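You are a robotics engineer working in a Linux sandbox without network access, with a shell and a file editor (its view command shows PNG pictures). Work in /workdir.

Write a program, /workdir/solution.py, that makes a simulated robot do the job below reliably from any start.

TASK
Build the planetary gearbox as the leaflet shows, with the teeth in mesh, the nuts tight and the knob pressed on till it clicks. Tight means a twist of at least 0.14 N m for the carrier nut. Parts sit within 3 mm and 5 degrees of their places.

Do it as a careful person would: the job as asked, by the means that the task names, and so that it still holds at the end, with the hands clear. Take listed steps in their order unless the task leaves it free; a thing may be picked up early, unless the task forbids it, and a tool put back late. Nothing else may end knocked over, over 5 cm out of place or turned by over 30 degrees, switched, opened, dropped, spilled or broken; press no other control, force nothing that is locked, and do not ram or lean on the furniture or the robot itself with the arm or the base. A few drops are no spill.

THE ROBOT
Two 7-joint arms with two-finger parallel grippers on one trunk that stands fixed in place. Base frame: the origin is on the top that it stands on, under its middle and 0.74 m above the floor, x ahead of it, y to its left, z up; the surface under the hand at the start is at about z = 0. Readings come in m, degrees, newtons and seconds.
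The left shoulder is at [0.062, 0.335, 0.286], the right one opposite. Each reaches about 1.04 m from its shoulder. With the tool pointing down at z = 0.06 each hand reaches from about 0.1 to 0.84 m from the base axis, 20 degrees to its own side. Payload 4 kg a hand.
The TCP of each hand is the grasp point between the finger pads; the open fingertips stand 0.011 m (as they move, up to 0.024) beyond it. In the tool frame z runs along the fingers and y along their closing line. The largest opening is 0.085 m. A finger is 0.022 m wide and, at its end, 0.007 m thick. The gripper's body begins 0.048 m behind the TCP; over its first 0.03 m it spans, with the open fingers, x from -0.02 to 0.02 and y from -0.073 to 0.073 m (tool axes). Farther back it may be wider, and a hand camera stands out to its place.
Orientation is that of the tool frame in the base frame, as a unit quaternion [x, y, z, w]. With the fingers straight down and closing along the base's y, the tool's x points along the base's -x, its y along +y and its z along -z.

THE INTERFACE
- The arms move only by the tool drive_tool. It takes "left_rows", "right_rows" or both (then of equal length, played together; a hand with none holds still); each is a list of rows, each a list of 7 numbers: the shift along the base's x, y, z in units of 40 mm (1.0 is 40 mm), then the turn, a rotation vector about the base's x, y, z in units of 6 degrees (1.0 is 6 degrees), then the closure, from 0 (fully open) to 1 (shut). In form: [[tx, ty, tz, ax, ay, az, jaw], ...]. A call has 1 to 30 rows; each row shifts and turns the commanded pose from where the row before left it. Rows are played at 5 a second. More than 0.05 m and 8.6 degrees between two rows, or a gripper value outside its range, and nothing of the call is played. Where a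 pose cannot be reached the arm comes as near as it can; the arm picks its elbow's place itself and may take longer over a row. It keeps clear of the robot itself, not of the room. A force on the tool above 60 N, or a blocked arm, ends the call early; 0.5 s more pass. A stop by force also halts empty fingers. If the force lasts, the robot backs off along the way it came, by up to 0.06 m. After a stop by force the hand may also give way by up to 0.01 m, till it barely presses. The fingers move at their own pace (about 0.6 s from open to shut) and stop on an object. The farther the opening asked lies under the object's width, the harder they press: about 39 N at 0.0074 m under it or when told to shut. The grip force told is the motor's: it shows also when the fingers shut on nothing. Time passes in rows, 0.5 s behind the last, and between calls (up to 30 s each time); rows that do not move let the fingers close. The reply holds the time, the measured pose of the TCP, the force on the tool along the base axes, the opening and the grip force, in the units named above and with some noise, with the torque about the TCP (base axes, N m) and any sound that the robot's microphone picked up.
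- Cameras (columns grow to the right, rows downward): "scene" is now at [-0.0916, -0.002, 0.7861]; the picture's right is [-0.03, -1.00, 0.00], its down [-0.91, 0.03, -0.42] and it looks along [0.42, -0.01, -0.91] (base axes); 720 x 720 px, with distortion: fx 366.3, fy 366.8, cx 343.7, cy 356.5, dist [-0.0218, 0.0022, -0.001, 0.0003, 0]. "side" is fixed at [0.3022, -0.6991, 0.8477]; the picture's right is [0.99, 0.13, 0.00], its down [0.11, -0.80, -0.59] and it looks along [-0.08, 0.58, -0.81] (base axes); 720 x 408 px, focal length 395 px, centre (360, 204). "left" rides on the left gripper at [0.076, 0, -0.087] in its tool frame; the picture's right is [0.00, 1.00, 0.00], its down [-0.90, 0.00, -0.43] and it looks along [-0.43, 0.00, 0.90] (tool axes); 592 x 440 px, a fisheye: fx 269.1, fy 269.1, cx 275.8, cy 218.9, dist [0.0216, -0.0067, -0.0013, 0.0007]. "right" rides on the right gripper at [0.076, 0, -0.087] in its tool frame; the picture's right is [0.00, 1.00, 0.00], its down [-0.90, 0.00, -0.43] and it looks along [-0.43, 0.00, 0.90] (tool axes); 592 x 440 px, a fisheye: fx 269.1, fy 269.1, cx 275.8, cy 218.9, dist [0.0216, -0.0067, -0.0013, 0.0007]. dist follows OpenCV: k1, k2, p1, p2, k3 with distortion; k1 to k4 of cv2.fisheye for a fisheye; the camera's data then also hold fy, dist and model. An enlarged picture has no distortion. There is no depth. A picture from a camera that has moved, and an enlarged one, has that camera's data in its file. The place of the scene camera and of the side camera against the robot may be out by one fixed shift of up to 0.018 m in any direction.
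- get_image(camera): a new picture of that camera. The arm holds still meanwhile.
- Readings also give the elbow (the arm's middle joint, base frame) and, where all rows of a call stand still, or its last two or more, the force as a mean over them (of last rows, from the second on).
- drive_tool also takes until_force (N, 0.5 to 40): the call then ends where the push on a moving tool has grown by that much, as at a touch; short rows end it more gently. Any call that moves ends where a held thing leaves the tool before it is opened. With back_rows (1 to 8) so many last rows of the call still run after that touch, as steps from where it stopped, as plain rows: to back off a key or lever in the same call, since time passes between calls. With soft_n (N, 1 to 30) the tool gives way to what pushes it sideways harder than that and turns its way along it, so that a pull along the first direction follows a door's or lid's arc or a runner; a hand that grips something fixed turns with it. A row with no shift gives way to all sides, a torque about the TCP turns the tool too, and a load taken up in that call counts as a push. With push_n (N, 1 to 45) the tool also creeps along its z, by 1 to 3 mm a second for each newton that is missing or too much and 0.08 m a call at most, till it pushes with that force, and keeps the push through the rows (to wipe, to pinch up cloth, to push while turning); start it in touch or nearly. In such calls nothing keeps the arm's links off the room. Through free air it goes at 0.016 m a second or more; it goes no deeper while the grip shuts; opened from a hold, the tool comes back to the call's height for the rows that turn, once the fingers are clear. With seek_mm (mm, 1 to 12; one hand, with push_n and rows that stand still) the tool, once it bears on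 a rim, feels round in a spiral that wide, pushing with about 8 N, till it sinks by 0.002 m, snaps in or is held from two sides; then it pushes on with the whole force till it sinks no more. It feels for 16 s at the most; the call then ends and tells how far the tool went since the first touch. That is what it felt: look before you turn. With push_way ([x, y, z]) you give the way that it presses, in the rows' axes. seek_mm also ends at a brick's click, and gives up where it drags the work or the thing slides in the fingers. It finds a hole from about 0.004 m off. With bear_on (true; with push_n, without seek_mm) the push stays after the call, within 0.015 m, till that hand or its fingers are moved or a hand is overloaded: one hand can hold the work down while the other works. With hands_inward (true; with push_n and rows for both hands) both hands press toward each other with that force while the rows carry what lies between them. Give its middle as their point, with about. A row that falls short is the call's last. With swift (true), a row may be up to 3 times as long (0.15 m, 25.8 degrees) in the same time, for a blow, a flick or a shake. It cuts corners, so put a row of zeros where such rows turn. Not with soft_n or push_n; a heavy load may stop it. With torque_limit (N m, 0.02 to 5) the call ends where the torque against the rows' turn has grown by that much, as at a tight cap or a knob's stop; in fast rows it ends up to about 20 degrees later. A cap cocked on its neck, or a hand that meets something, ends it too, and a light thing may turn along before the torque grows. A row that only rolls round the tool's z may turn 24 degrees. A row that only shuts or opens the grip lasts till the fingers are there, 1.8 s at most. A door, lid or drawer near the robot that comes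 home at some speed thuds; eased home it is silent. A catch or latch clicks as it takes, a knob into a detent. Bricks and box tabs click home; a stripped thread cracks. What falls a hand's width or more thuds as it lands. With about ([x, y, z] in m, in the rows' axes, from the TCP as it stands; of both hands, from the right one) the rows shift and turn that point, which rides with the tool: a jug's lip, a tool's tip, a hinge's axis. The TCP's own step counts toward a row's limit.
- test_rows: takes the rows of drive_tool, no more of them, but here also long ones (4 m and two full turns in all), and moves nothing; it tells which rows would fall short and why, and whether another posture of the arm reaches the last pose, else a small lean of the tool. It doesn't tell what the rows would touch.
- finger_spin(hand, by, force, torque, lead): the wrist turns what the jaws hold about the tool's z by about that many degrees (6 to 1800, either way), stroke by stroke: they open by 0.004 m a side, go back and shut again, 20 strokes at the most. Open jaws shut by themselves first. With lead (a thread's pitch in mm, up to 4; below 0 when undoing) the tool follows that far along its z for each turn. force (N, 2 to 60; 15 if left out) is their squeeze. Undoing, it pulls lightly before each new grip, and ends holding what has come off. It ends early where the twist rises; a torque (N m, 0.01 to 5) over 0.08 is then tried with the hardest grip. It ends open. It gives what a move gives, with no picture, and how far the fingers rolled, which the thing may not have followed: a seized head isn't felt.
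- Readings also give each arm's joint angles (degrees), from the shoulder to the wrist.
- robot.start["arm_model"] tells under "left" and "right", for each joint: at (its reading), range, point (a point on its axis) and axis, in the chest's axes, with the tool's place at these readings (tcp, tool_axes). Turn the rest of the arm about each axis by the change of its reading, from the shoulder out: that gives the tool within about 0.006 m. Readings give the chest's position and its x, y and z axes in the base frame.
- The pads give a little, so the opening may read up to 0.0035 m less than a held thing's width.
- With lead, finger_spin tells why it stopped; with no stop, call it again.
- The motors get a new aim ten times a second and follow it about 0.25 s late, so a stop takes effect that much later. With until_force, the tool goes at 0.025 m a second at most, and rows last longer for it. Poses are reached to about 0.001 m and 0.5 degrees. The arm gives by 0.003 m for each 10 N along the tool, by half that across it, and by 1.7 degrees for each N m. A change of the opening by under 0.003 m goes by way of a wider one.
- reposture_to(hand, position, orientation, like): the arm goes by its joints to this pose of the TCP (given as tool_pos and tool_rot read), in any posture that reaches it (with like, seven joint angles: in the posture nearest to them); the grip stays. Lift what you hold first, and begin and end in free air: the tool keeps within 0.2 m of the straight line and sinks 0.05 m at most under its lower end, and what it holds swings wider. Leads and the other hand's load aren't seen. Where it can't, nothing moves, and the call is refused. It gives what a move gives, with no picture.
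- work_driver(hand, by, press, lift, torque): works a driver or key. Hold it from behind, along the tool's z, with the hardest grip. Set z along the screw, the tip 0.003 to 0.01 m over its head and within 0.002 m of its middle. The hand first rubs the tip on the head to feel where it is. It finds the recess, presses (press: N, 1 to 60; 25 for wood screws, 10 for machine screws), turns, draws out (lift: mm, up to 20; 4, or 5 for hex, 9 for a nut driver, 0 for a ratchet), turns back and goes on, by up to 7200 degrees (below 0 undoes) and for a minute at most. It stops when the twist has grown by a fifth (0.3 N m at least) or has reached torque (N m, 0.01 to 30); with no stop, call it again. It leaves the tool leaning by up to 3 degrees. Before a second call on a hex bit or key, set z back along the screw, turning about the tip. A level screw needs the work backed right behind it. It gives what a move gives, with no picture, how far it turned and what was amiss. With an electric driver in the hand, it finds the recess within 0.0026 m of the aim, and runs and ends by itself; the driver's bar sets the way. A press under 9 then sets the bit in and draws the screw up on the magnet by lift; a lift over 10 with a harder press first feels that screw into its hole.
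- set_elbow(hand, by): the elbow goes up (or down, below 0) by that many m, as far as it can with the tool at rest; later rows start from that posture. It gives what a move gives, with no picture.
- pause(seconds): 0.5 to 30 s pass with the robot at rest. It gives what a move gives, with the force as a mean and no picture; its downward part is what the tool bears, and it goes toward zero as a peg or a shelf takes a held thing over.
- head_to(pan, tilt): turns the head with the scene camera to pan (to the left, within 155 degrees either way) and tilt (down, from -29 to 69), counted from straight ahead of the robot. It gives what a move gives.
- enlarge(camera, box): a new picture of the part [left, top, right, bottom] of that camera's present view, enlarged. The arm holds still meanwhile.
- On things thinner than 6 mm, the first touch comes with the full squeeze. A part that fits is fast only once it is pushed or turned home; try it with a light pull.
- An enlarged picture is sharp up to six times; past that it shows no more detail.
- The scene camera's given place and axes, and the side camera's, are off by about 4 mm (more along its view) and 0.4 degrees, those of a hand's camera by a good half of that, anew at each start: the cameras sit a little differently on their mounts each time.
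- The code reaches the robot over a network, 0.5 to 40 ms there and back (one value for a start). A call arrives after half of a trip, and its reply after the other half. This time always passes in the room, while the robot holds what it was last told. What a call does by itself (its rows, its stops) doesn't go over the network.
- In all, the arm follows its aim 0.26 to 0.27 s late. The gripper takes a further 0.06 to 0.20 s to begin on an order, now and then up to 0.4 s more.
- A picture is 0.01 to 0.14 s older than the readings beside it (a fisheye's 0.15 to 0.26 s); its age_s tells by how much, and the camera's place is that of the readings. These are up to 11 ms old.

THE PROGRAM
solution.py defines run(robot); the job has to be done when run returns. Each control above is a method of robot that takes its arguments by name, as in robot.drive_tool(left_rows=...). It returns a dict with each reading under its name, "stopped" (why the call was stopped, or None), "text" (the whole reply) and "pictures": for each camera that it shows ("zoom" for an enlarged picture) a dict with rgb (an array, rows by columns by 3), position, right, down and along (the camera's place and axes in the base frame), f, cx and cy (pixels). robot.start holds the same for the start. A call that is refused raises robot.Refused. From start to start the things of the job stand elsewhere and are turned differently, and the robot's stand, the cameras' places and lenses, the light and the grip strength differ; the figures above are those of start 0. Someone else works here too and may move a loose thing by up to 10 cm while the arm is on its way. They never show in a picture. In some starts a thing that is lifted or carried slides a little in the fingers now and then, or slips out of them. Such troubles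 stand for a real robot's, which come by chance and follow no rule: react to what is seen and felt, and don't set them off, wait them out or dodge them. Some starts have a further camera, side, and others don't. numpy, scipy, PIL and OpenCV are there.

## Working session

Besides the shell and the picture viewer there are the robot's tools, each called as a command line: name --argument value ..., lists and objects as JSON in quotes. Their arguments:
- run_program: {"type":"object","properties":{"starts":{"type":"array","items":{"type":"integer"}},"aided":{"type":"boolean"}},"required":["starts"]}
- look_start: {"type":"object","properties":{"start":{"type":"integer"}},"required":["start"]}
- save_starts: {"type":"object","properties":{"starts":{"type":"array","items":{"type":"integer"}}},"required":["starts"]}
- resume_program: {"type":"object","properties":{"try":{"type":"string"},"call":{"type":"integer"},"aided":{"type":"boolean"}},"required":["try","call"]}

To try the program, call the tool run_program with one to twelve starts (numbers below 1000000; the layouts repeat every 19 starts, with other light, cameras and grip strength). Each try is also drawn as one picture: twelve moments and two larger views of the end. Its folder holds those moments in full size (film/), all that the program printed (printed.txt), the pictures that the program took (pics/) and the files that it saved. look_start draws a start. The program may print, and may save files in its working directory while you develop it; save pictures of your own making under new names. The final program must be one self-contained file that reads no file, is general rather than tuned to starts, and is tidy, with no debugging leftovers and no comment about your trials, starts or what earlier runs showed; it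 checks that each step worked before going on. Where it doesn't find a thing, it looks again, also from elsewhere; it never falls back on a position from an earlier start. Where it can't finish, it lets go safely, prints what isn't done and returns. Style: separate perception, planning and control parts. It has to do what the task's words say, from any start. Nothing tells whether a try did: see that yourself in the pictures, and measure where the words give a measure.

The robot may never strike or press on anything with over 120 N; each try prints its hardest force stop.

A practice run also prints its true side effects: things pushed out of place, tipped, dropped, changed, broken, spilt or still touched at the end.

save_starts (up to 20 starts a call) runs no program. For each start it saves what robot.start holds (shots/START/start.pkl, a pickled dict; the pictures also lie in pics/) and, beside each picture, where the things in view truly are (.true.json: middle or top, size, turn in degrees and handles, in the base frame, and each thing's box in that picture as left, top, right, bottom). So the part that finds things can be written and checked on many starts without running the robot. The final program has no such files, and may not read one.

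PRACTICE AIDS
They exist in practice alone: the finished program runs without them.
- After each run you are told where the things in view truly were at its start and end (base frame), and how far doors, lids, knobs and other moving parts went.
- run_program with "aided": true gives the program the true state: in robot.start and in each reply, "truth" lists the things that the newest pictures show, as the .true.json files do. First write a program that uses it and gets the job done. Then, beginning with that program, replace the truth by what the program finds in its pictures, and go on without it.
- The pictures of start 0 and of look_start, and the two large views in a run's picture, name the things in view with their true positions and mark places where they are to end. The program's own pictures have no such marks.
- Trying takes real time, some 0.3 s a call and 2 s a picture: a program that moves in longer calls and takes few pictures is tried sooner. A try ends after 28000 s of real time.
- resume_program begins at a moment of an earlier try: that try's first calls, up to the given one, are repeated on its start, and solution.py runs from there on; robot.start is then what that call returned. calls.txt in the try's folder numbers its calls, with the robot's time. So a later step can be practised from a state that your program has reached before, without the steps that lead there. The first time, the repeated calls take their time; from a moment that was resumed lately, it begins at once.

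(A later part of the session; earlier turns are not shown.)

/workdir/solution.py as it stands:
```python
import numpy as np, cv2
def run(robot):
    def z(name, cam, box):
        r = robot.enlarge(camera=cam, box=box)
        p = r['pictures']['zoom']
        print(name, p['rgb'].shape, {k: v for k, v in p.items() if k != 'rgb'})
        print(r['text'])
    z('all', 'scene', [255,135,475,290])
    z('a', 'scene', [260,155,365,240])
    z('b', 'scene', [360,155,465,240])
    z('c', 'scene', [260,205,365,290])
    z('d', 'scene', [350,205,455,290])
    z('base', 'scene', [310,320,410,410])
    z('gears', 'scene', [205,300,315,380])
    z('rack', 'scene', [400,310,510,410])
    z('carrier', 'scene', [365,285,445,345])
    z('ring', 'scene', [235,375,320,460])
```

View /workdir/pics/leaf.png

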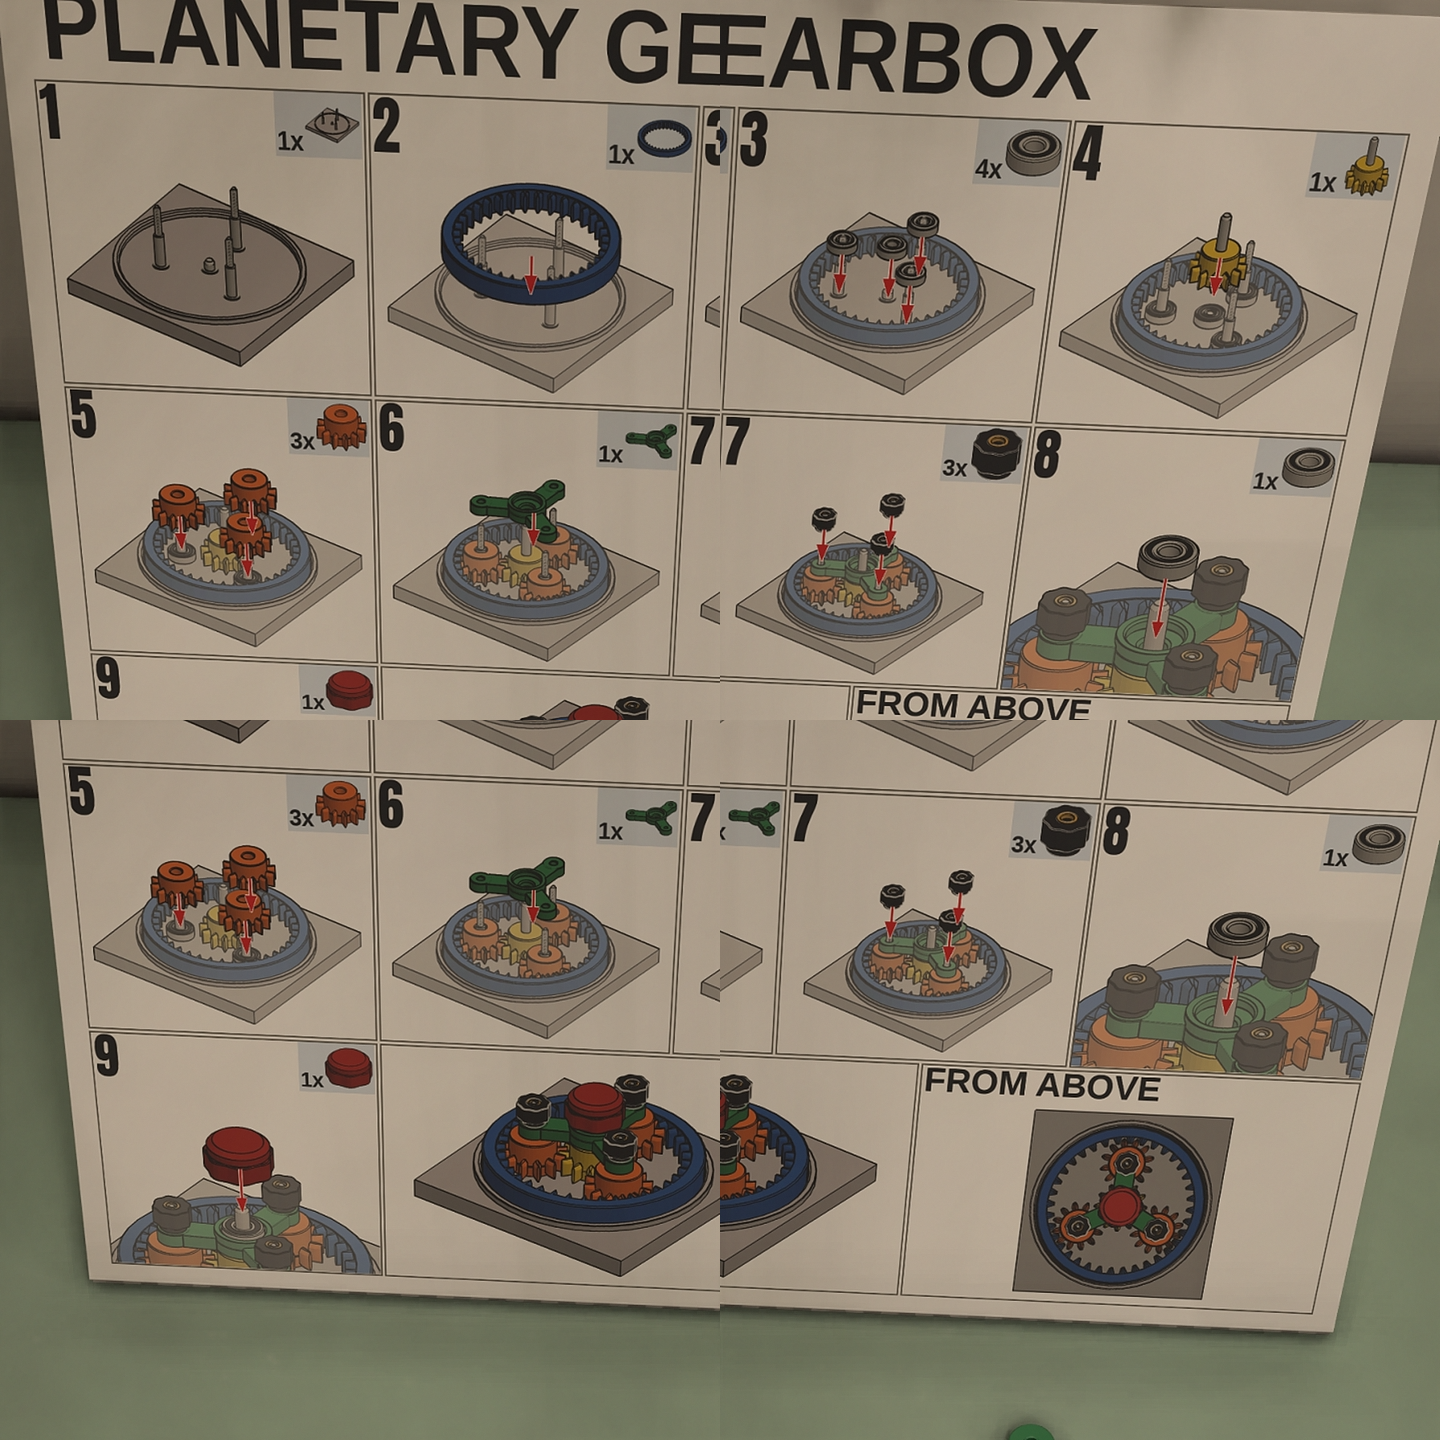

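View /workdir/pics/parts.png

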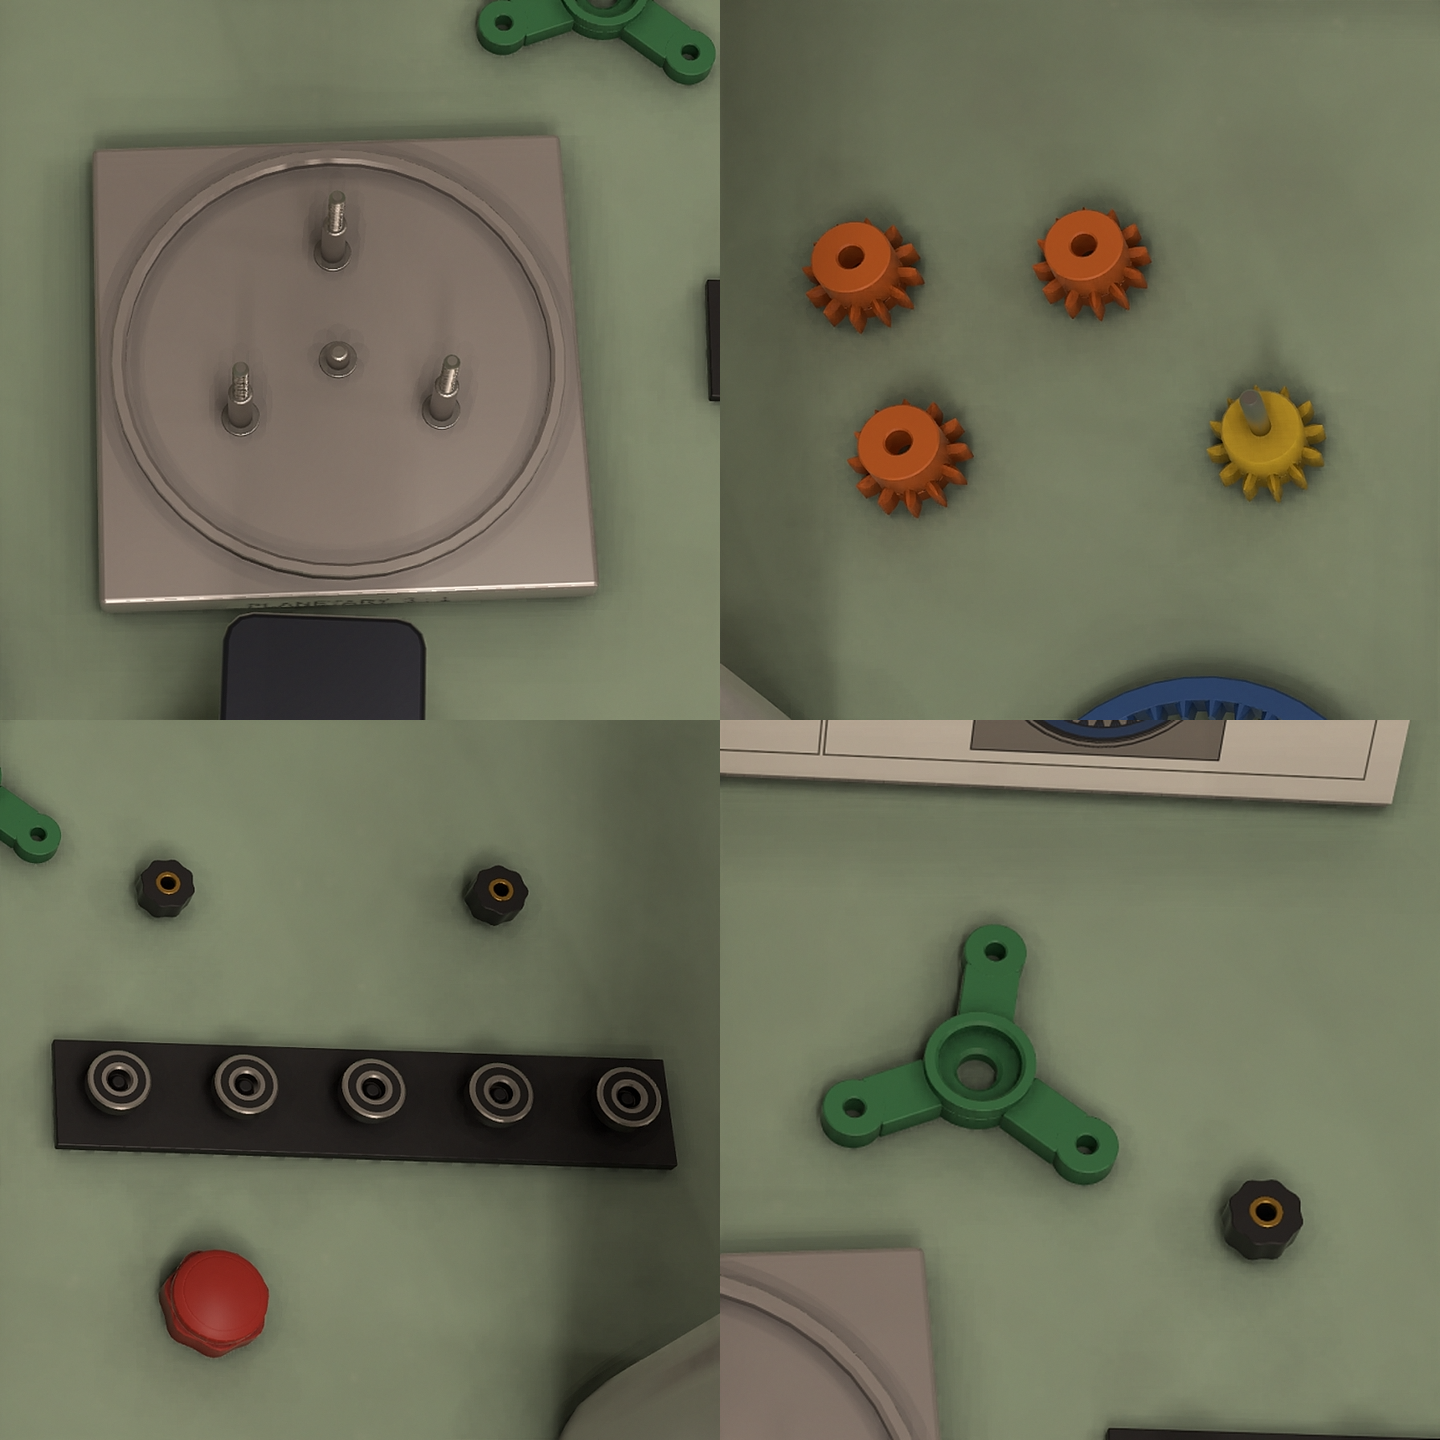

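View /workdir/runs/002_start16/film.png

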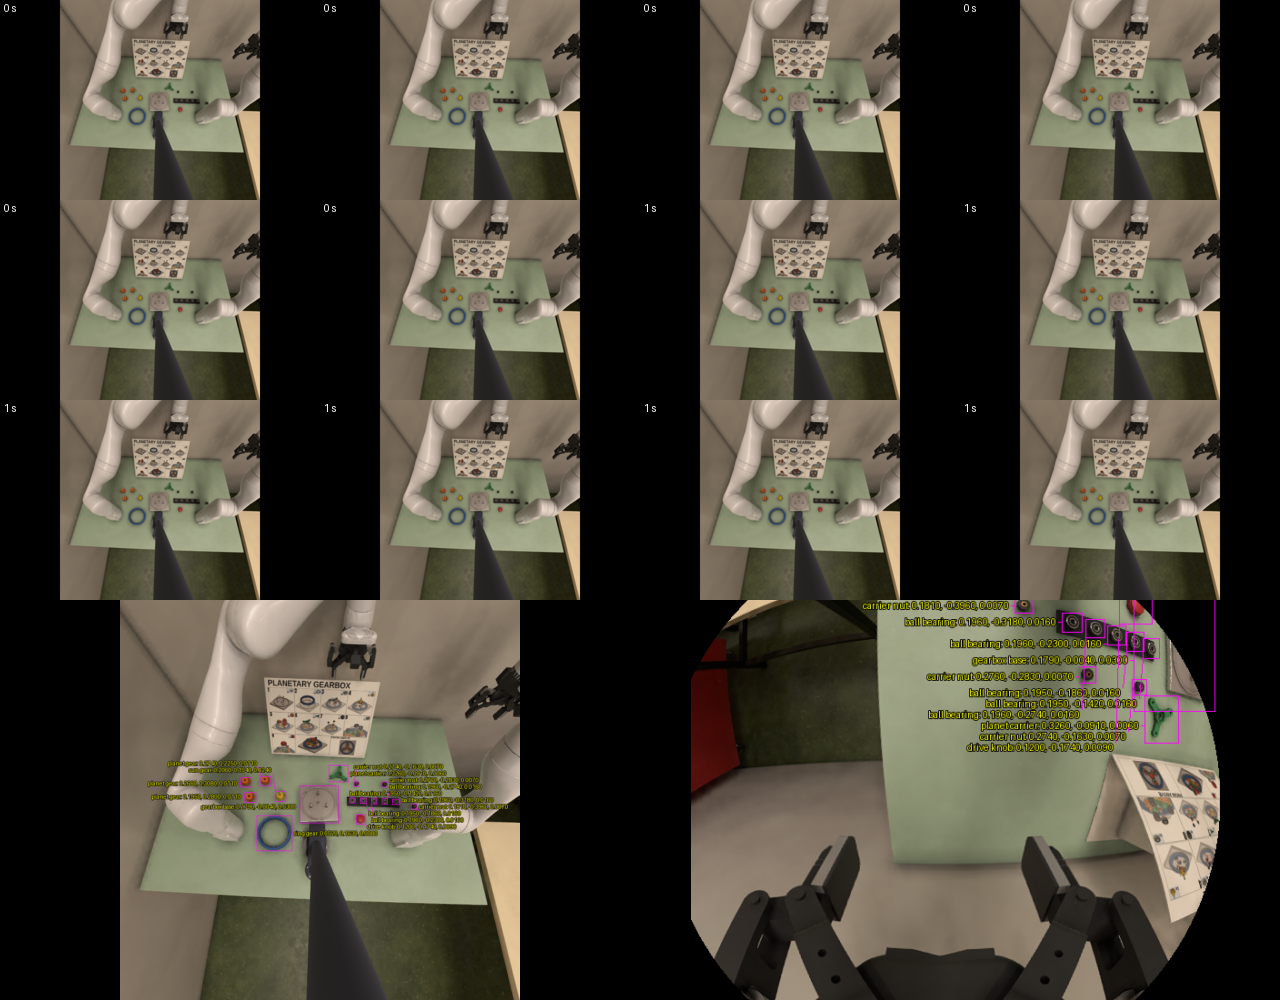

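```bash
cd /workdir; python3 -c "
import cv2,numpy as np
ims=[cv2.imread(f'shots/{i}/pics/000_side.png') for i in (4,6,9,16)]
print([i.shape for i in ims])
ims=[cv2.resize(i,(720,408)) for i in ims]
cv2.imwrite('pics/sides.png',np.vstack([np.hstack(ims[:2]),np.hstack(ims[2:])]))
"; which gcc g++ cc; python3 -c "import matplotlib" ; python3 -c "import numba"; pip list 2>/dev/null | head -30
```

```text
[(408, 720, 3), (408, 720, 3), (408, 720, 3), (408, 720, 3)]which: no gcc in (/usr/local/sbin:/usr/local/bin:/usr/sbin:/usr/bin:/sbin:/bin)
which: no g++ in (/usr/local/sbin:/usr/local/bin:/usr/sbin:/usr/bin:/sbin:/bin)
which: no cc in (/usr/local/sbin:/usr/local/bin:/usr/sbin:/usr/bin:/sbin:/bin)
Traceback (most recent call last):
  File "<string>", line 1, in <module>
    import matplotlib
ModuleNotFoundError: No module named 'matplotlib'
Traceback (most recent call last):
  File "<string>", line 1, in <module>
    import numba
ModuleNotFoundError: No module named 'numba'
```

View /workdir/pics/sides.png

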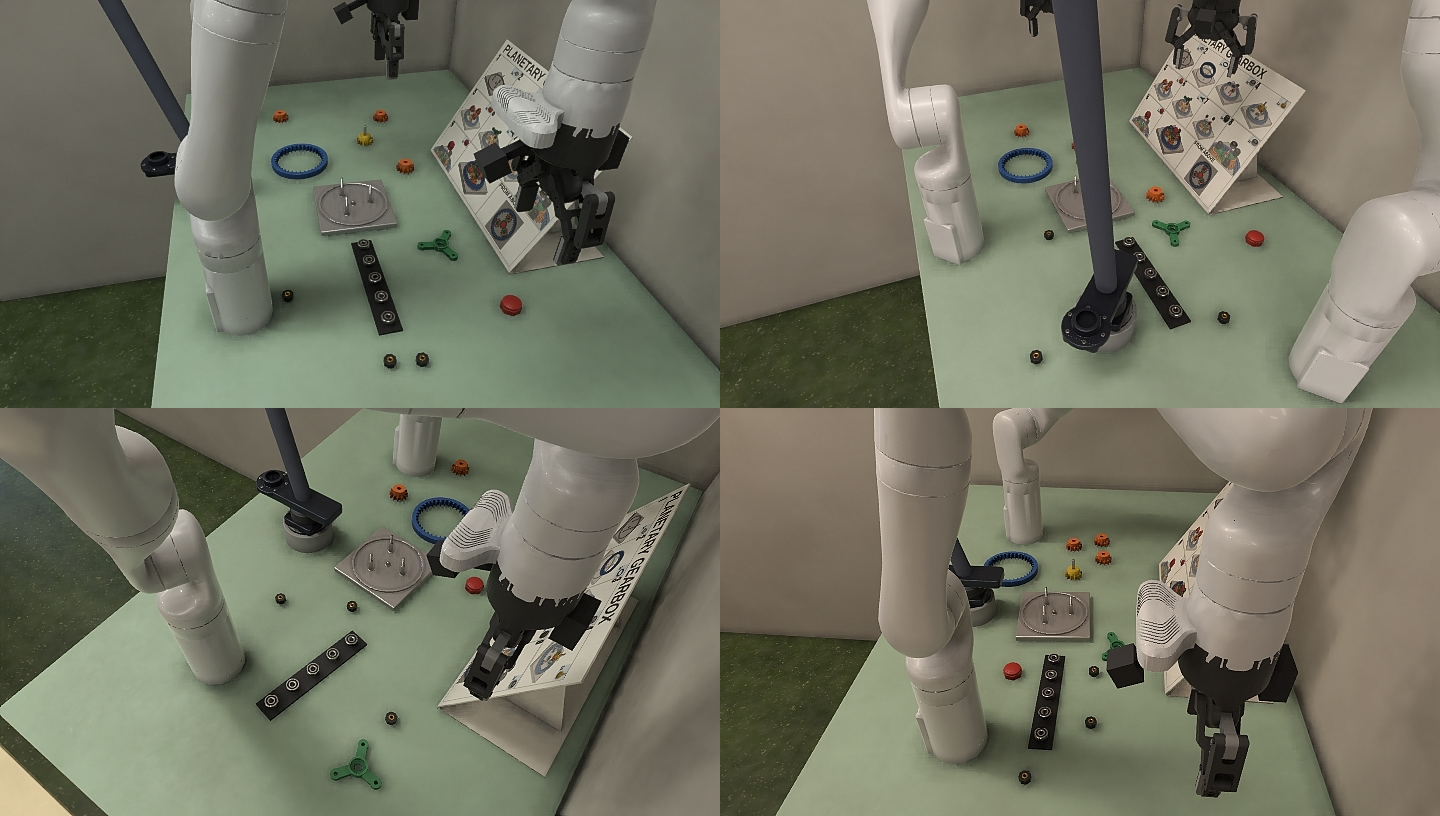

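```bash
mkdir -p /workdir/dev; cd /workdir
cat > dev/lib0.py <<'EOF'
import numpy as np, cv2, pickle, time
from scipy.spatial.transform import Rotation as Rot
R0 = np.diag([-1.0, 1.0, -1.0])
def down(yaw): return Rot.from_euler('z', yaw, degrees=True).as_matrix() @ R0
class H:
    def __init__(s, robot, side):
        s.r = robot; s.side = side; s.take(robot.start); s.jaw = 0.0 if s.w > .083 else 1 - s.w / .085
        s.cp, s.cR = s.p.copy(), s.R.copy()
    def take(s, d):
        k = s.side + '_'
        s.d = d
        s.p = np.array(d[k + 'tool_pos']); s.R = Rot.from_quat(d[k + 'tool_rot']).as_matrix()
        s.w = d[k + 'grip_width']; s.f = np.array(d[k + 'contact_force']); s.q = np.array(d[k + 'joint angles']); s.tq = np.array(d[k + 'ft_torque']); s.ff = d[k + 'finger_force']
    def rows(s, p, R, jaw, step=.04, turn=7.0, n=1):
        dp = np.asarray(p) - s.cp; rv = Rot.from_matrix(R @ s.cR.T).as_rotvec(degrees=True)
        n = max(n, int(np.ceil(np.linalg.norm(dp) / step)), int(np.ceil(np.linalg.norm(rv) / turn)))
        return [[*(dp / n / .04), *(rv / n / 6), jaw] for _ in range(n)]
    def show(s, tag=''):
        e = Rot.from_matrix(s.R @ s.cR.T).as_rotvec(degrees=True)
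        print(tag, s.side, 't', s.d['t'], 'p', np.round(s.p * 1000, 1), 'err', np.round((s.p - s.cp) * 1000, 1), np.round(e, 2), 'w', s.w, s.ff, 'F', s.f, 'T', s.tq, 'stop', s.d['stopped'])
    def go(s, p=None, R=None, jaw=None, step=.04, turn=7.0, n=1, still=0, **kw):
        p = s.cp if p is None else np.array(p, float); R = s.cR if R is None else R
        if jaw is not None: s.jaw = jaw
        rows = s.rows(p, R, s.jaw, step, turn, n) + [[0] * 6 + [s.jaw]] * still
        rows = [[float(x) for x in r] for r in rows]
        while rows:
            d = s.r.drive_tool(**{s.side + '_rows': rows[:30]}, **kw); rows = rows[30:]
            s.take(d)
            if d['stopped']: break
        s.cp, s.cR = p.copy(), R.copy()
        s.show()
        if d['stopped']: s.cp, s.cR = s.p.copy(), s.R.copy()
        return d
def ray(pic, P):
    v = np.asarray(P) - pic['position']
    return np.stack([v @ pic['right'], v @ pic['down'], v @ pic['along']], -1)
def project(pic, P):
    v = ray(pic, P); x, y = v[..., 0] / v[..., 2], v[..., 1] / v[..., 2]
    m = pic.get('model')
    if m == 'fisheye':
        k = pic['dist']; r = np.hypot(v[..., 0], v[..., 1]) + 1e-12; t = np.arctan2(r, v[..., 2])
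        s = t * (1 + k[0] * t**2 + k[1] * t**4 + k[2] * t**6 + k[3] * t**8) / r
        x, y = v[..., 0] * s, v[..., 1] * s
    elif m == 'radial':
        k1, k2, p1, p2, k3 = pic['dist']; r2 = x * x + y * y; g = 1 + k1 * r2 + k2 * r2**2 + k3 * r2**3
        x, y = x * g + 2 * p1 * x * y + p2 * (r2 + 2 * x * x), y * g + p1 * (r2 + 2 * y * y) + 2 * p2 * x * y
    return np.stack([pic['cx'] + pic['f'] * x, pic['cy'] + pic.get('fy', pic['f']) * y], -1)
LOG = []
def campic(h):
    ref = dict(h.r.start['pictures'][h.side]) if h.side in h.r.start.get('pictures', {}) else dict(f=269.1, cx=275.8, cy=218.9, model='fisheye', dist=[0.0216, -0.0067, -0.0013, 0.0007])
    ref['position'] = h.p + h.R @ [.076, 0, -.087]; ref['right'] = h.R @ [0, 1, 0]; ref['down'] = h.R @ [-.9027, 0, -.4302]; ref['along'] = h.R @ [-.4302, 0, .9027]
    return ref
def zoom(h, P, half, tag=''):
    c = campic(h); u = project(c, np.array(P, float)); a = half / np.linalg.norm(np.array(P) - c['position']) * c['f']
    d = h.r.enlarge(camera=h.side, box=[int(max(0, u[0] - a)), int(max(0, u[1] - a)), int(min(592, u[0] + a)), int(min(440, u[1] + a))])
    pic = dict(d['pictures']['zoom']); pic.update(tp=h.p.copy(), tR=h.R.copy(), tag=tag, side=h.side, w=h.w)
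    LOG.append(pic); return pic
def dump(name='log.pkl'):
    pickle.dump(LOG, open(name, 'wb'))
def things(robot, name):
    return [t for t in robot.start['truth'] if t['name'] == name]
EOF
cat > dev/e1.py <<'EOF'
def run(robot):
    print(type(robot.start['truth']), str(robot.start['truth'])[:600])
    h = H(robot, 'right'); l = H(robot, 'left')
    t0 = time.time()
    d = l.go([.35, .40, .30])
    print(d.keys()); print(d['text']); print(time.time() - t0)
    d = robot.test_rows(right_rows=[[-8.5, 0, -6, 0, 0, 0, 0]]); print(d)
    d = robot.test_rows(right_rows=[[-2, 0, -2, 0, 0, 0, 0]]); print(d['text'])
    d = robot.test_rows(right_rows=[[-2, 0, -2, 0, 0, 0, 0], [0, 0, 0, 0, 0, 15, 0], [0, 0, 0, 0, 0, 15, 0], [0, 0, 0, 0, 0, 15, 0]]); print(d['text'])
    d = robot.test_rows(right_rows=[[-2, 0, -2, 0, 0, 0, 0], [0, 0, 0, 0, 0, -15, 0], [0, 0, 0, 0, 0, -15, 0], [0, 0, 0, 0, 0, -15, 0]]); print(d['text'])
    h.go([.359, -.224, .09]); print(h.q)
    h.go(); h.go(still=3)
    d = robot.get_image(camera='right'); print(d.keys(), d['text'])
    zoom(h, [.359, -.224, .024], .035, 'sun')
    h.go([.362, -.352, .07]); zoom(h, [.362, -.352, .01], .03, 'knob')
    h.go([.406, -.412, .06]); zoom(h, [.406, -.412, .01], .025, 'nut')
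    h.go([.493, -.444, .06]); zoom(h, [.493, -.444, .01], .05, 'carrier')
    h.go([.36, -.3, .12])
    h.go([.239, -.26, .07], down(60)); zoom(h, [.239, -.26, .016], .03, 'bearing'); print(h.q)
    h.go([.264, -.051, .12], down(60)); zoom(h, [.264, -.051, .03], .09, 'base'); zoom(h, [.264, -.051, .03], .05, 'base')
    print(time.time() - t0)
    dump()
EOF
cat dev/lib0.py dev/e1.py > solution.py
```

```text
(no output)
```

run_program --starts '[0]' --aided true

```text
start 0: the program ran to its end; ended at 20 s after 22 calls; force stops 0; side effects: none; picture: runs/003_start0/film.png
truly, at the start (base frame, m): gearbox base middle [0.264, -0.051, 0.03], turned -91.0 degrees; ring gear middle [0.19, 0.18, 0.008], turned -95.0 degrees; ball bearing middle [0.225, -0.173, 0.016], turned -81.0 degrees; ball bearing middle [0.232, -0.216, 0.016], turned -81.0 degrees; ball bearing middle [0.239, -0.26, 0.016], turned -81.0 degrees; ball bearing middle [0.247, -0.303, 0.016], turned -81.0 degrees; ball bearing middle [0.254, -0.346, 0.016], turned -81.0 degrees; sun gear middle [0.359, -0.224, 0.024], turned -119.0 degrees; planet gear middle [0.228, 0.344, 0.011], turned -177.0 degrees; planet gear middle [0.319, 0.274, 0.011], turned -137.0 degrees; planet gear middle [0.101, 0.023, 0.011], turned 125.0 degrees; planet carrier middle [0.493, -0.444, 0.006], turned 179.0 degrees; carrier nut middle [0.397, 0.037, 0.007], turned 179.0 degrees; carrier nut middle [0.406, -0.412, 0.007], turned -98.0 degrees; carrier nut middle [0.412, -0.145, 0.007], turned 40.0 degrees; drive knob middle [0.362, -0.352, 0.009], turned -5.0 degrees
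truly, at the end (base frame, m): gearbox base middle [0.264, -0.051, 0.03], turned -91.0 degrees; ring gear middle [0.19, 0.18, 0.008], turned -95.0 degrees; ball bearing middle [0.225, -0.173, 0.016], turned -81.0 degrees; ball bearing middle [0.232, -0.216, 0.016], turned -81.0 degrees; ball bearing middle [0.239, -0.26, 0.016], turned -81.0 degrees; ball bearing middle [0.247, -0.303, 0.016], turned -81.0 degrees; ball bearing middle [0.254, -0.346, 0.016], turned -81.0 degrees; sun gear middle [0.359, -0.224, 0.024], turned -119.0 degrees; planet gear middle [0.228, 0.344, 0.011], turned -177.0 degrees; planet gear middle [0.319, 0.274, 0.011], turned -137.0 degrees; planet gear middle [0.101, 0.023, 0.011], turned 125.0 degrees; planet carrier middle [0.493, -0.444, 0.006], turned 179.0 degrees; carrier nut middle [0.397, 0.037, 0.007], turned 179.0 degrees; carrier nut middle [0.406, -0.412, 0.007], turned -98.0 degrees; carrier nut middle [0.412, -0.145, 0.007], turned 40.0 degrees; drive knob middle [0.362, -0.352, 0.009], turned -5.0 degrees
': [0.101, 0.023, 0.011], 'size': [0.041, 0.041, 0.022], 'yaw': 125.0, 'tilt': 0, 'foot_top_z': [0.0, 0.022]}, {'name': 'planet carrier', 'centre': [0.493, -0.444, 0.006], 'size': [0.079, 0.071, 0.011], 'yaw': 179.0, 'tilt': 0, 'foot_top_z': [0.0, 0.011]}, {'name': 'carrier nut', 'centre': [0.397, 0.037, 0.007], 'size': [0.02, 0.02, 0.014], 'yaw': 179.0, 'tilt': 0, 'foot_top_z': [0.0, 0.014]}, {'name': 'carrier nut', 'centre': [0.406, -0.412, 0.007], 'size': [0.02, 0.02, 0.014], 'yaw': -98.0, 'tilt': 0, 'foot_top_z': [0.0, 0.014]}, {'name': 'carrier nut', 'centre': [0.412, -0.145, 0.007], 'size': [0.02, 0.02, 0.014], 'yaw': 40.0, 'tilt': 0, 'foot_top_z': [0.0, 0.014]}, {'name': 'drive knob', 'centre': [0.362, -0.352, 0.009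], 'size': [0.036, 0.036, 0.018], 'yaw': -5.0, 'tilt': 0, 'foot_top_z': [0.0, 0.018]}], 'pictures': {}}
every row is in reach
every row is in reach
right hand would fall short: row 2, 3, 4 (row 2: joint 6, 7 at its end (1 is at the shoulder); short by 0.002 m and 8.0 degrees; another posture of the arm reaches the last pose)
 right t 6.1 p [ 358.  -223.9   90.3] err [-1.   0.1  0.3] [-0.11 -0.   -0.  ] w 0.085 0.1 F [1.  0.2 0.9] T [ 0.02 -0.04 -0.03] stop None
[  64.7   34.6   63.6  129.5  -46.9   44.  -148.2]
 right t 6.9 p [ 358.3 -224.    90.6] err [-0.7  0.   0.6] [0. 0. 0.] w 0.085 0.1 F [-0.2 -0.4  0.2] T [ 0.    0.01 -0.02] stop None
 right t 8.2 p [ 358.3 -224.    90.6] err [-0.7  0.   0.6] [0. 0. 0.] w 0.085 0.0 F [ 0.3 -0.8 -0.9] T [ 0.05  0.04 -0.04] stop None
dict_keys(['stopped', 'text', 'taken', 'truth', 'pictures']) taken
 right t 9.6 p [ 362.4 -352.6   70.4] err [ 0.4 -0.6  0.4] [ 0.23 -0.    0.11] w 0.085 0.0 F [-0.4 -0.3  0.3] T [ 0.   -0.01 -0.01] stop None
 right t 10.6 p [ 409.8 -414.    62.4] err [ 3.8 -2.   2.4] [0.11 0.23 0.  ] w 0.085 0.1 F [ 0.2 -1.5 -0.3] T [0.03 0.01 0.02] stop None
 right t 11.8 p [ 491.6 -447.8   60.2] err [-1.4 -3.8  0.2] [0.   0.34 0.  ] w 0.085 0.0 F [ 0.2  0.2 -0.6] T [-0.02 -0.02  0.03] stop None
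 right t 13.6 p [ 358.4 -299.1  120.4] err [-1.6  0.9  0.4] [-0.11 -0.23 -0.  ] w 0.085 0.0 F [ 0.1 -0.7  0.2] T [-0.02  0.01  0.01] stop None
 right t 18.3 p [ 266.6 -268.8   80.1] err [27.6 -8.8 10.1] [ -0.11   0.2  -12.1 ] w 0.085 0.0 F [ 0.   0.  -0.3] T [ 0.01  0.   -0.03] stop None
[  -4.1   18.8  -24.9  144.9   23.7   19.7 -174.2]
 right t 20.2 p [287.7 -58.4 127.4] err [23.7 -7.4  7.4] [ -0.17   0.3  -12.1 ] w 0.085 0.1 F [0.  0.6 0.3] T [-0.02  0.01 -0.01] stop None
18.903557777404785
```

```bash
cd /workdir; cut -c1-700 runs/003_start0/printed.txt | head -30; cat runs/003_start0/calls.txt; ls runs/003_start0 runs/003_start0/pics; cat runs/003_start0/pics/*zoom.json
```

```text
<class 'list'> [{'name': 'gearbox base', 'centre': [0.264, -0.051, 0.03], 'size': [0.152, 0.152, 0.06], 'yaw': -91.0, 'tilt': 0, 'foot_top_z': [0.0, 0.06]}, {'name': 'ring gear', 'centre': [0.19, 0.18, 0.008], 'size': [0.132, 0.132, 0.015], 'yaw': -95.0, 'tilt': 0, 'foot_top_z': [0.0, 0.015]}, {'name': 'ball bearing', 'centre': [0.225, -0.173, 0.016], 'size': [0.022, 0.022, 0.007], 'yaw': -81.0, 'tilt': 0, 'foot_top_z': [0.012, 0.019]}, {'name': 'ball bearing', 'centre': [0.232, -0.216, 0.016], 'size': [0.022, 0.022, 0.007], 'yaw': -81.0, 'tilt': 0, 'foot_top_z': [0.012, 0.019]}, {'name': 'ball bearing', 'ce
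 left t 3.9 p [351.2 404.  302.8] err [1.2 4.  2.8] [-0.11 -0.11 -0.11] w 0.0851 0.1 F [-0.6 -0.3 -0.2] T [ 0.    0.   -0.02] stop None
dict_keys(['stopped', 'text', 't', 'left_tool_pos', 'left_tool_rot', 'left_contact_force', 'left_ft_torque', 'left_grip_width', 'left_finger_force', 'left_joint angles', 'left_elbow', 'right_tool_pos', 'right_tool_rot', 'right_contact_force', 'right_ft_torque', 'right_grip_width', 'right_finger_force', 'right_joint angles', 'right_elbow', "left joints allow a turn about the tool's z of", 'chest position', 'chest axes', 'head pan, tilt', 'truth', 'pictures'])
t: 3.9
left_tool_pos: [0.3512, 0.404, 0.3028]
left_tool_rot: [0.001, 1.0, -0.001, 0.001]
left_contact_force: [-0.6, -0.3, -0.2]
left_ft_torque: [0.0, 0.0, -0.02]
left_grip_width: 0.0851
left_finger_force: 0.1
left_joint angles: [-90.0, 15.5, -90.5, 105.9, 16.0, 74.7, 175.3]
left_elbow: [0.0483, 0.4384, 0.6929]
right_tool_pos: [0.4713, -0.3426, 0.2972]
right_tool_rot: [0.0, 1.0, 0.0, 0.0]
right_contact_force: [-0.5, 0.8, 0.1]
right_ft_torque: [0.01, 0.02, -0.02]
right_grip_width: 0.085
right_finger_force: 0.1
right_joint angles: [47.5, 26.9, 74.9, 92.5, -26.2, 81.0, -149.9]
right_elbow: [0.1999, -0.1919, 0.6589]
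left joints allow a turn about the tool's z of: [60.0, -360.0]
chest position: [-0.0, 0.0001, 0.2857]
chest axes: [[1.0, 0.0, 0.0], [0.0, 1.0, 0.0], [0.0, 0.0, 1.0]]
head pan, tilt: [-1.7, 65.3]
1.839392900466919
{'stopped': None, 'text': 'right hand would fall short: row 1 (row 1: joint 4 at its end (1 is at the shoulder); short by 0.15 m and 0.0 degrees; no clear posture reaches the last pose from here)', 'right hand would fall short': 'row 1 (row 1: joint 4 at its end (1 is at the shoulder); short by 0.15 m and 0.0 degrees; no clear posture reaches the last pose from here)', 'truth': [{'name': 'gearbox base', 'centre': [0.264, -0.051, 0.03], 'size': [0.152, 0.152, 0.06], 'yaw': -91.0, 'tilt': 0, 'foot_top_z': [0.0, 0.06]}, {'name': 'ring gear', 'centre': [0.19, 0.18, 0.008], 'size': [0.132, 0.132, 0.015], 'yaw': -95.0, 'tilt': 0, 'foot_top_z': [0.0, 0.015]}, {'name': 'ball bearing', 'centre': [0.2
every row is in reach
every row is in reach
right hand would fall short: row 2, 3, 4 (row 2: joint 6, 7 at its end (1 is at the shoulder); short by 0.002 m and 8.0 degrees; another posture of the arm reaches the last pose)
 right t 6.1 p [ 358.  -223.9   90.3] err [-1.   0.1  0.3] [-0.11 -0.   -0.  ] w 0.085 0.1 F [1.  0.2 0.9] T [ 0.02 -0.04 -0.03] stop None
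1 3.9 s drive_tool
2 3.9 s test_rows
3 4.0 s test_rows
4 4.0 s test_rows
5 4.0 s test_rows
6 6.1 s drive_tool
7 6.9 s drive_tool
8 8.2 s drive_tool
9 8.2 s get_image
10 8.3 s enlarge
11 9.6 s drive_tool
12 9.7 s enlarge
13 10.6 s drive_tool
14 10.6 s enlarge
15 11.8 s drive_tool
16 11.8 s enlarge
17 13.6 s drive_tool
18 18.3 s drive_tool
19 18.3 s enlarge
20 20.2 s drive_tool
21 20.3 s enlarge
22 20.3 s enlarge
runs/003_start0:
calls.txt
film
film.png
log.pkl
pics
printed.txt
solution.py

runs/003_start0/pics:
000_left.json
000_left.png
000_right.json
000_right.png
000_scene.json
000_scene.png
000_side.json
000_side.png
010_right.json
010_right.png
011_zoom.json
011_zoom.png
013_zoom.json
013_zoom.png
015_zoom.json
015_zoom.png
018_zoom.json
018_zoom.png
022_zoom.json
022_zoom.png
024_zoom.json
024_zoom.png
025_zoom.json
025_zoom.png
{"position": [0.282, -0.223, 0.1771], "right": [0.0009, 1.0, -0.0003], "down": [0.9021, -0.0007, 0.4316], "along": [0.4316, -0.0007, -0.9021], "f": 1406.7, "cx": 300.1, "cy": 273.1, "age_s": 0.217}{"position": [0.2863, -0.3521, 0.157], "right": [0.0006, 1.0, 0.0033], "down": [0.9021, -0.002, 0.4314], "along": [0.4314, 0.0027, -0.9021], "f": 1585.5, "cx": 294.7, "cy": 252.2, "age_s": 0.22}{"position": [0.3339, -0.4136, 0.1488], "right": [0.0008, 1.0, 0.001], "down": [0.9031, -0.0012, 0.4295], "along": [0.4295, 0.0006, -0.9031], "f": 1837.6, "cx": 277.1, "cy": 234.8, "age_s": 0.201}{"position": [0.4157, -0.4473, 0.1469], "right": [0.001, 1.0, -0.0001], "down": [0.9036, -0.0009, 0.4283], "along": [0.4283, -0.0006, -0.9036], "f": 857.0, "cx": 274.7, "cy": 227.7, "age_s": 0.226}{"position": [0.2158, -0.3243, 0.1668], "right": [-0.7403, 0.6723, 0.0024], "down": [0.6086, 0.6687, 0.4271], "along": [0.2856, 0.3177, -0.9041], "f": 1544.2, "cx": 39.4,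 "cy": 372.1, "age_s": 0.204}{"position": [0.2367, -0.1137, 0.2144], "right": [-0.7404, 0.6722, 0.0019], "down": [0.6087, 0.6692, 0.4261], "along": [0.2852, 0.3167, -0.9047], "f": 528.9, "cx": 211.6, "cy": 372.5, "age_s": 0.213}{"position": [0.2367, -0.1138, 0.2144], "right": [-0.7404, 0.6721, 0.0021], "down": [0.6087, 0.669, 0.4265], "along": [0.2853, 0.3171, -0.9045], "f": 1077.5, "cx": 160.6, "cy": 418.5, "age_s": 0.22}
```

```bash
cd /workdir; cat > dev/sheet.py <<'EOF'
import sys, cv2, numpy as np, glob
def sheet(ims, out, cols=3, size=480):
    t=[]
    for i in ims:
        s=size/max(i.shape[:2]); i=cv2.resize(i,None,fx=s,fy=s,interpolation=cv2.INTER_AREA)
        c=np.zeros((size,size,3),np.uint8); c[:i.shape[0],:i.shape[1]]=i[:size,:size]; t.append(c)
    while len(t)%cols: t.append(np.zeros_like(t[0]))
    cv2.imwrite(out,np.vstack([np.hstack(t[k:k+cols]) for k in range(0,len(t),cols)]))
if __name__=='__main__':
    cols,size=int(sys.argv[1]),int(sys.argv[2]); f=sys.argv[3:]
    ims=[]
    for x in f:
        i=cv2.imread(x); cv2.putText(i,x.split('/')[-1][:-4],(5,25),0,.8,(0,255,255),2); ims.append(i)
    sheet(ims,'/workdir/pics/s.png',cols,size)
EOF
python3 dev/sheet.py 3 520 $(ls runs/003_start0/pics/*zoom.png | head -6)
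```

```text
(no output)
```

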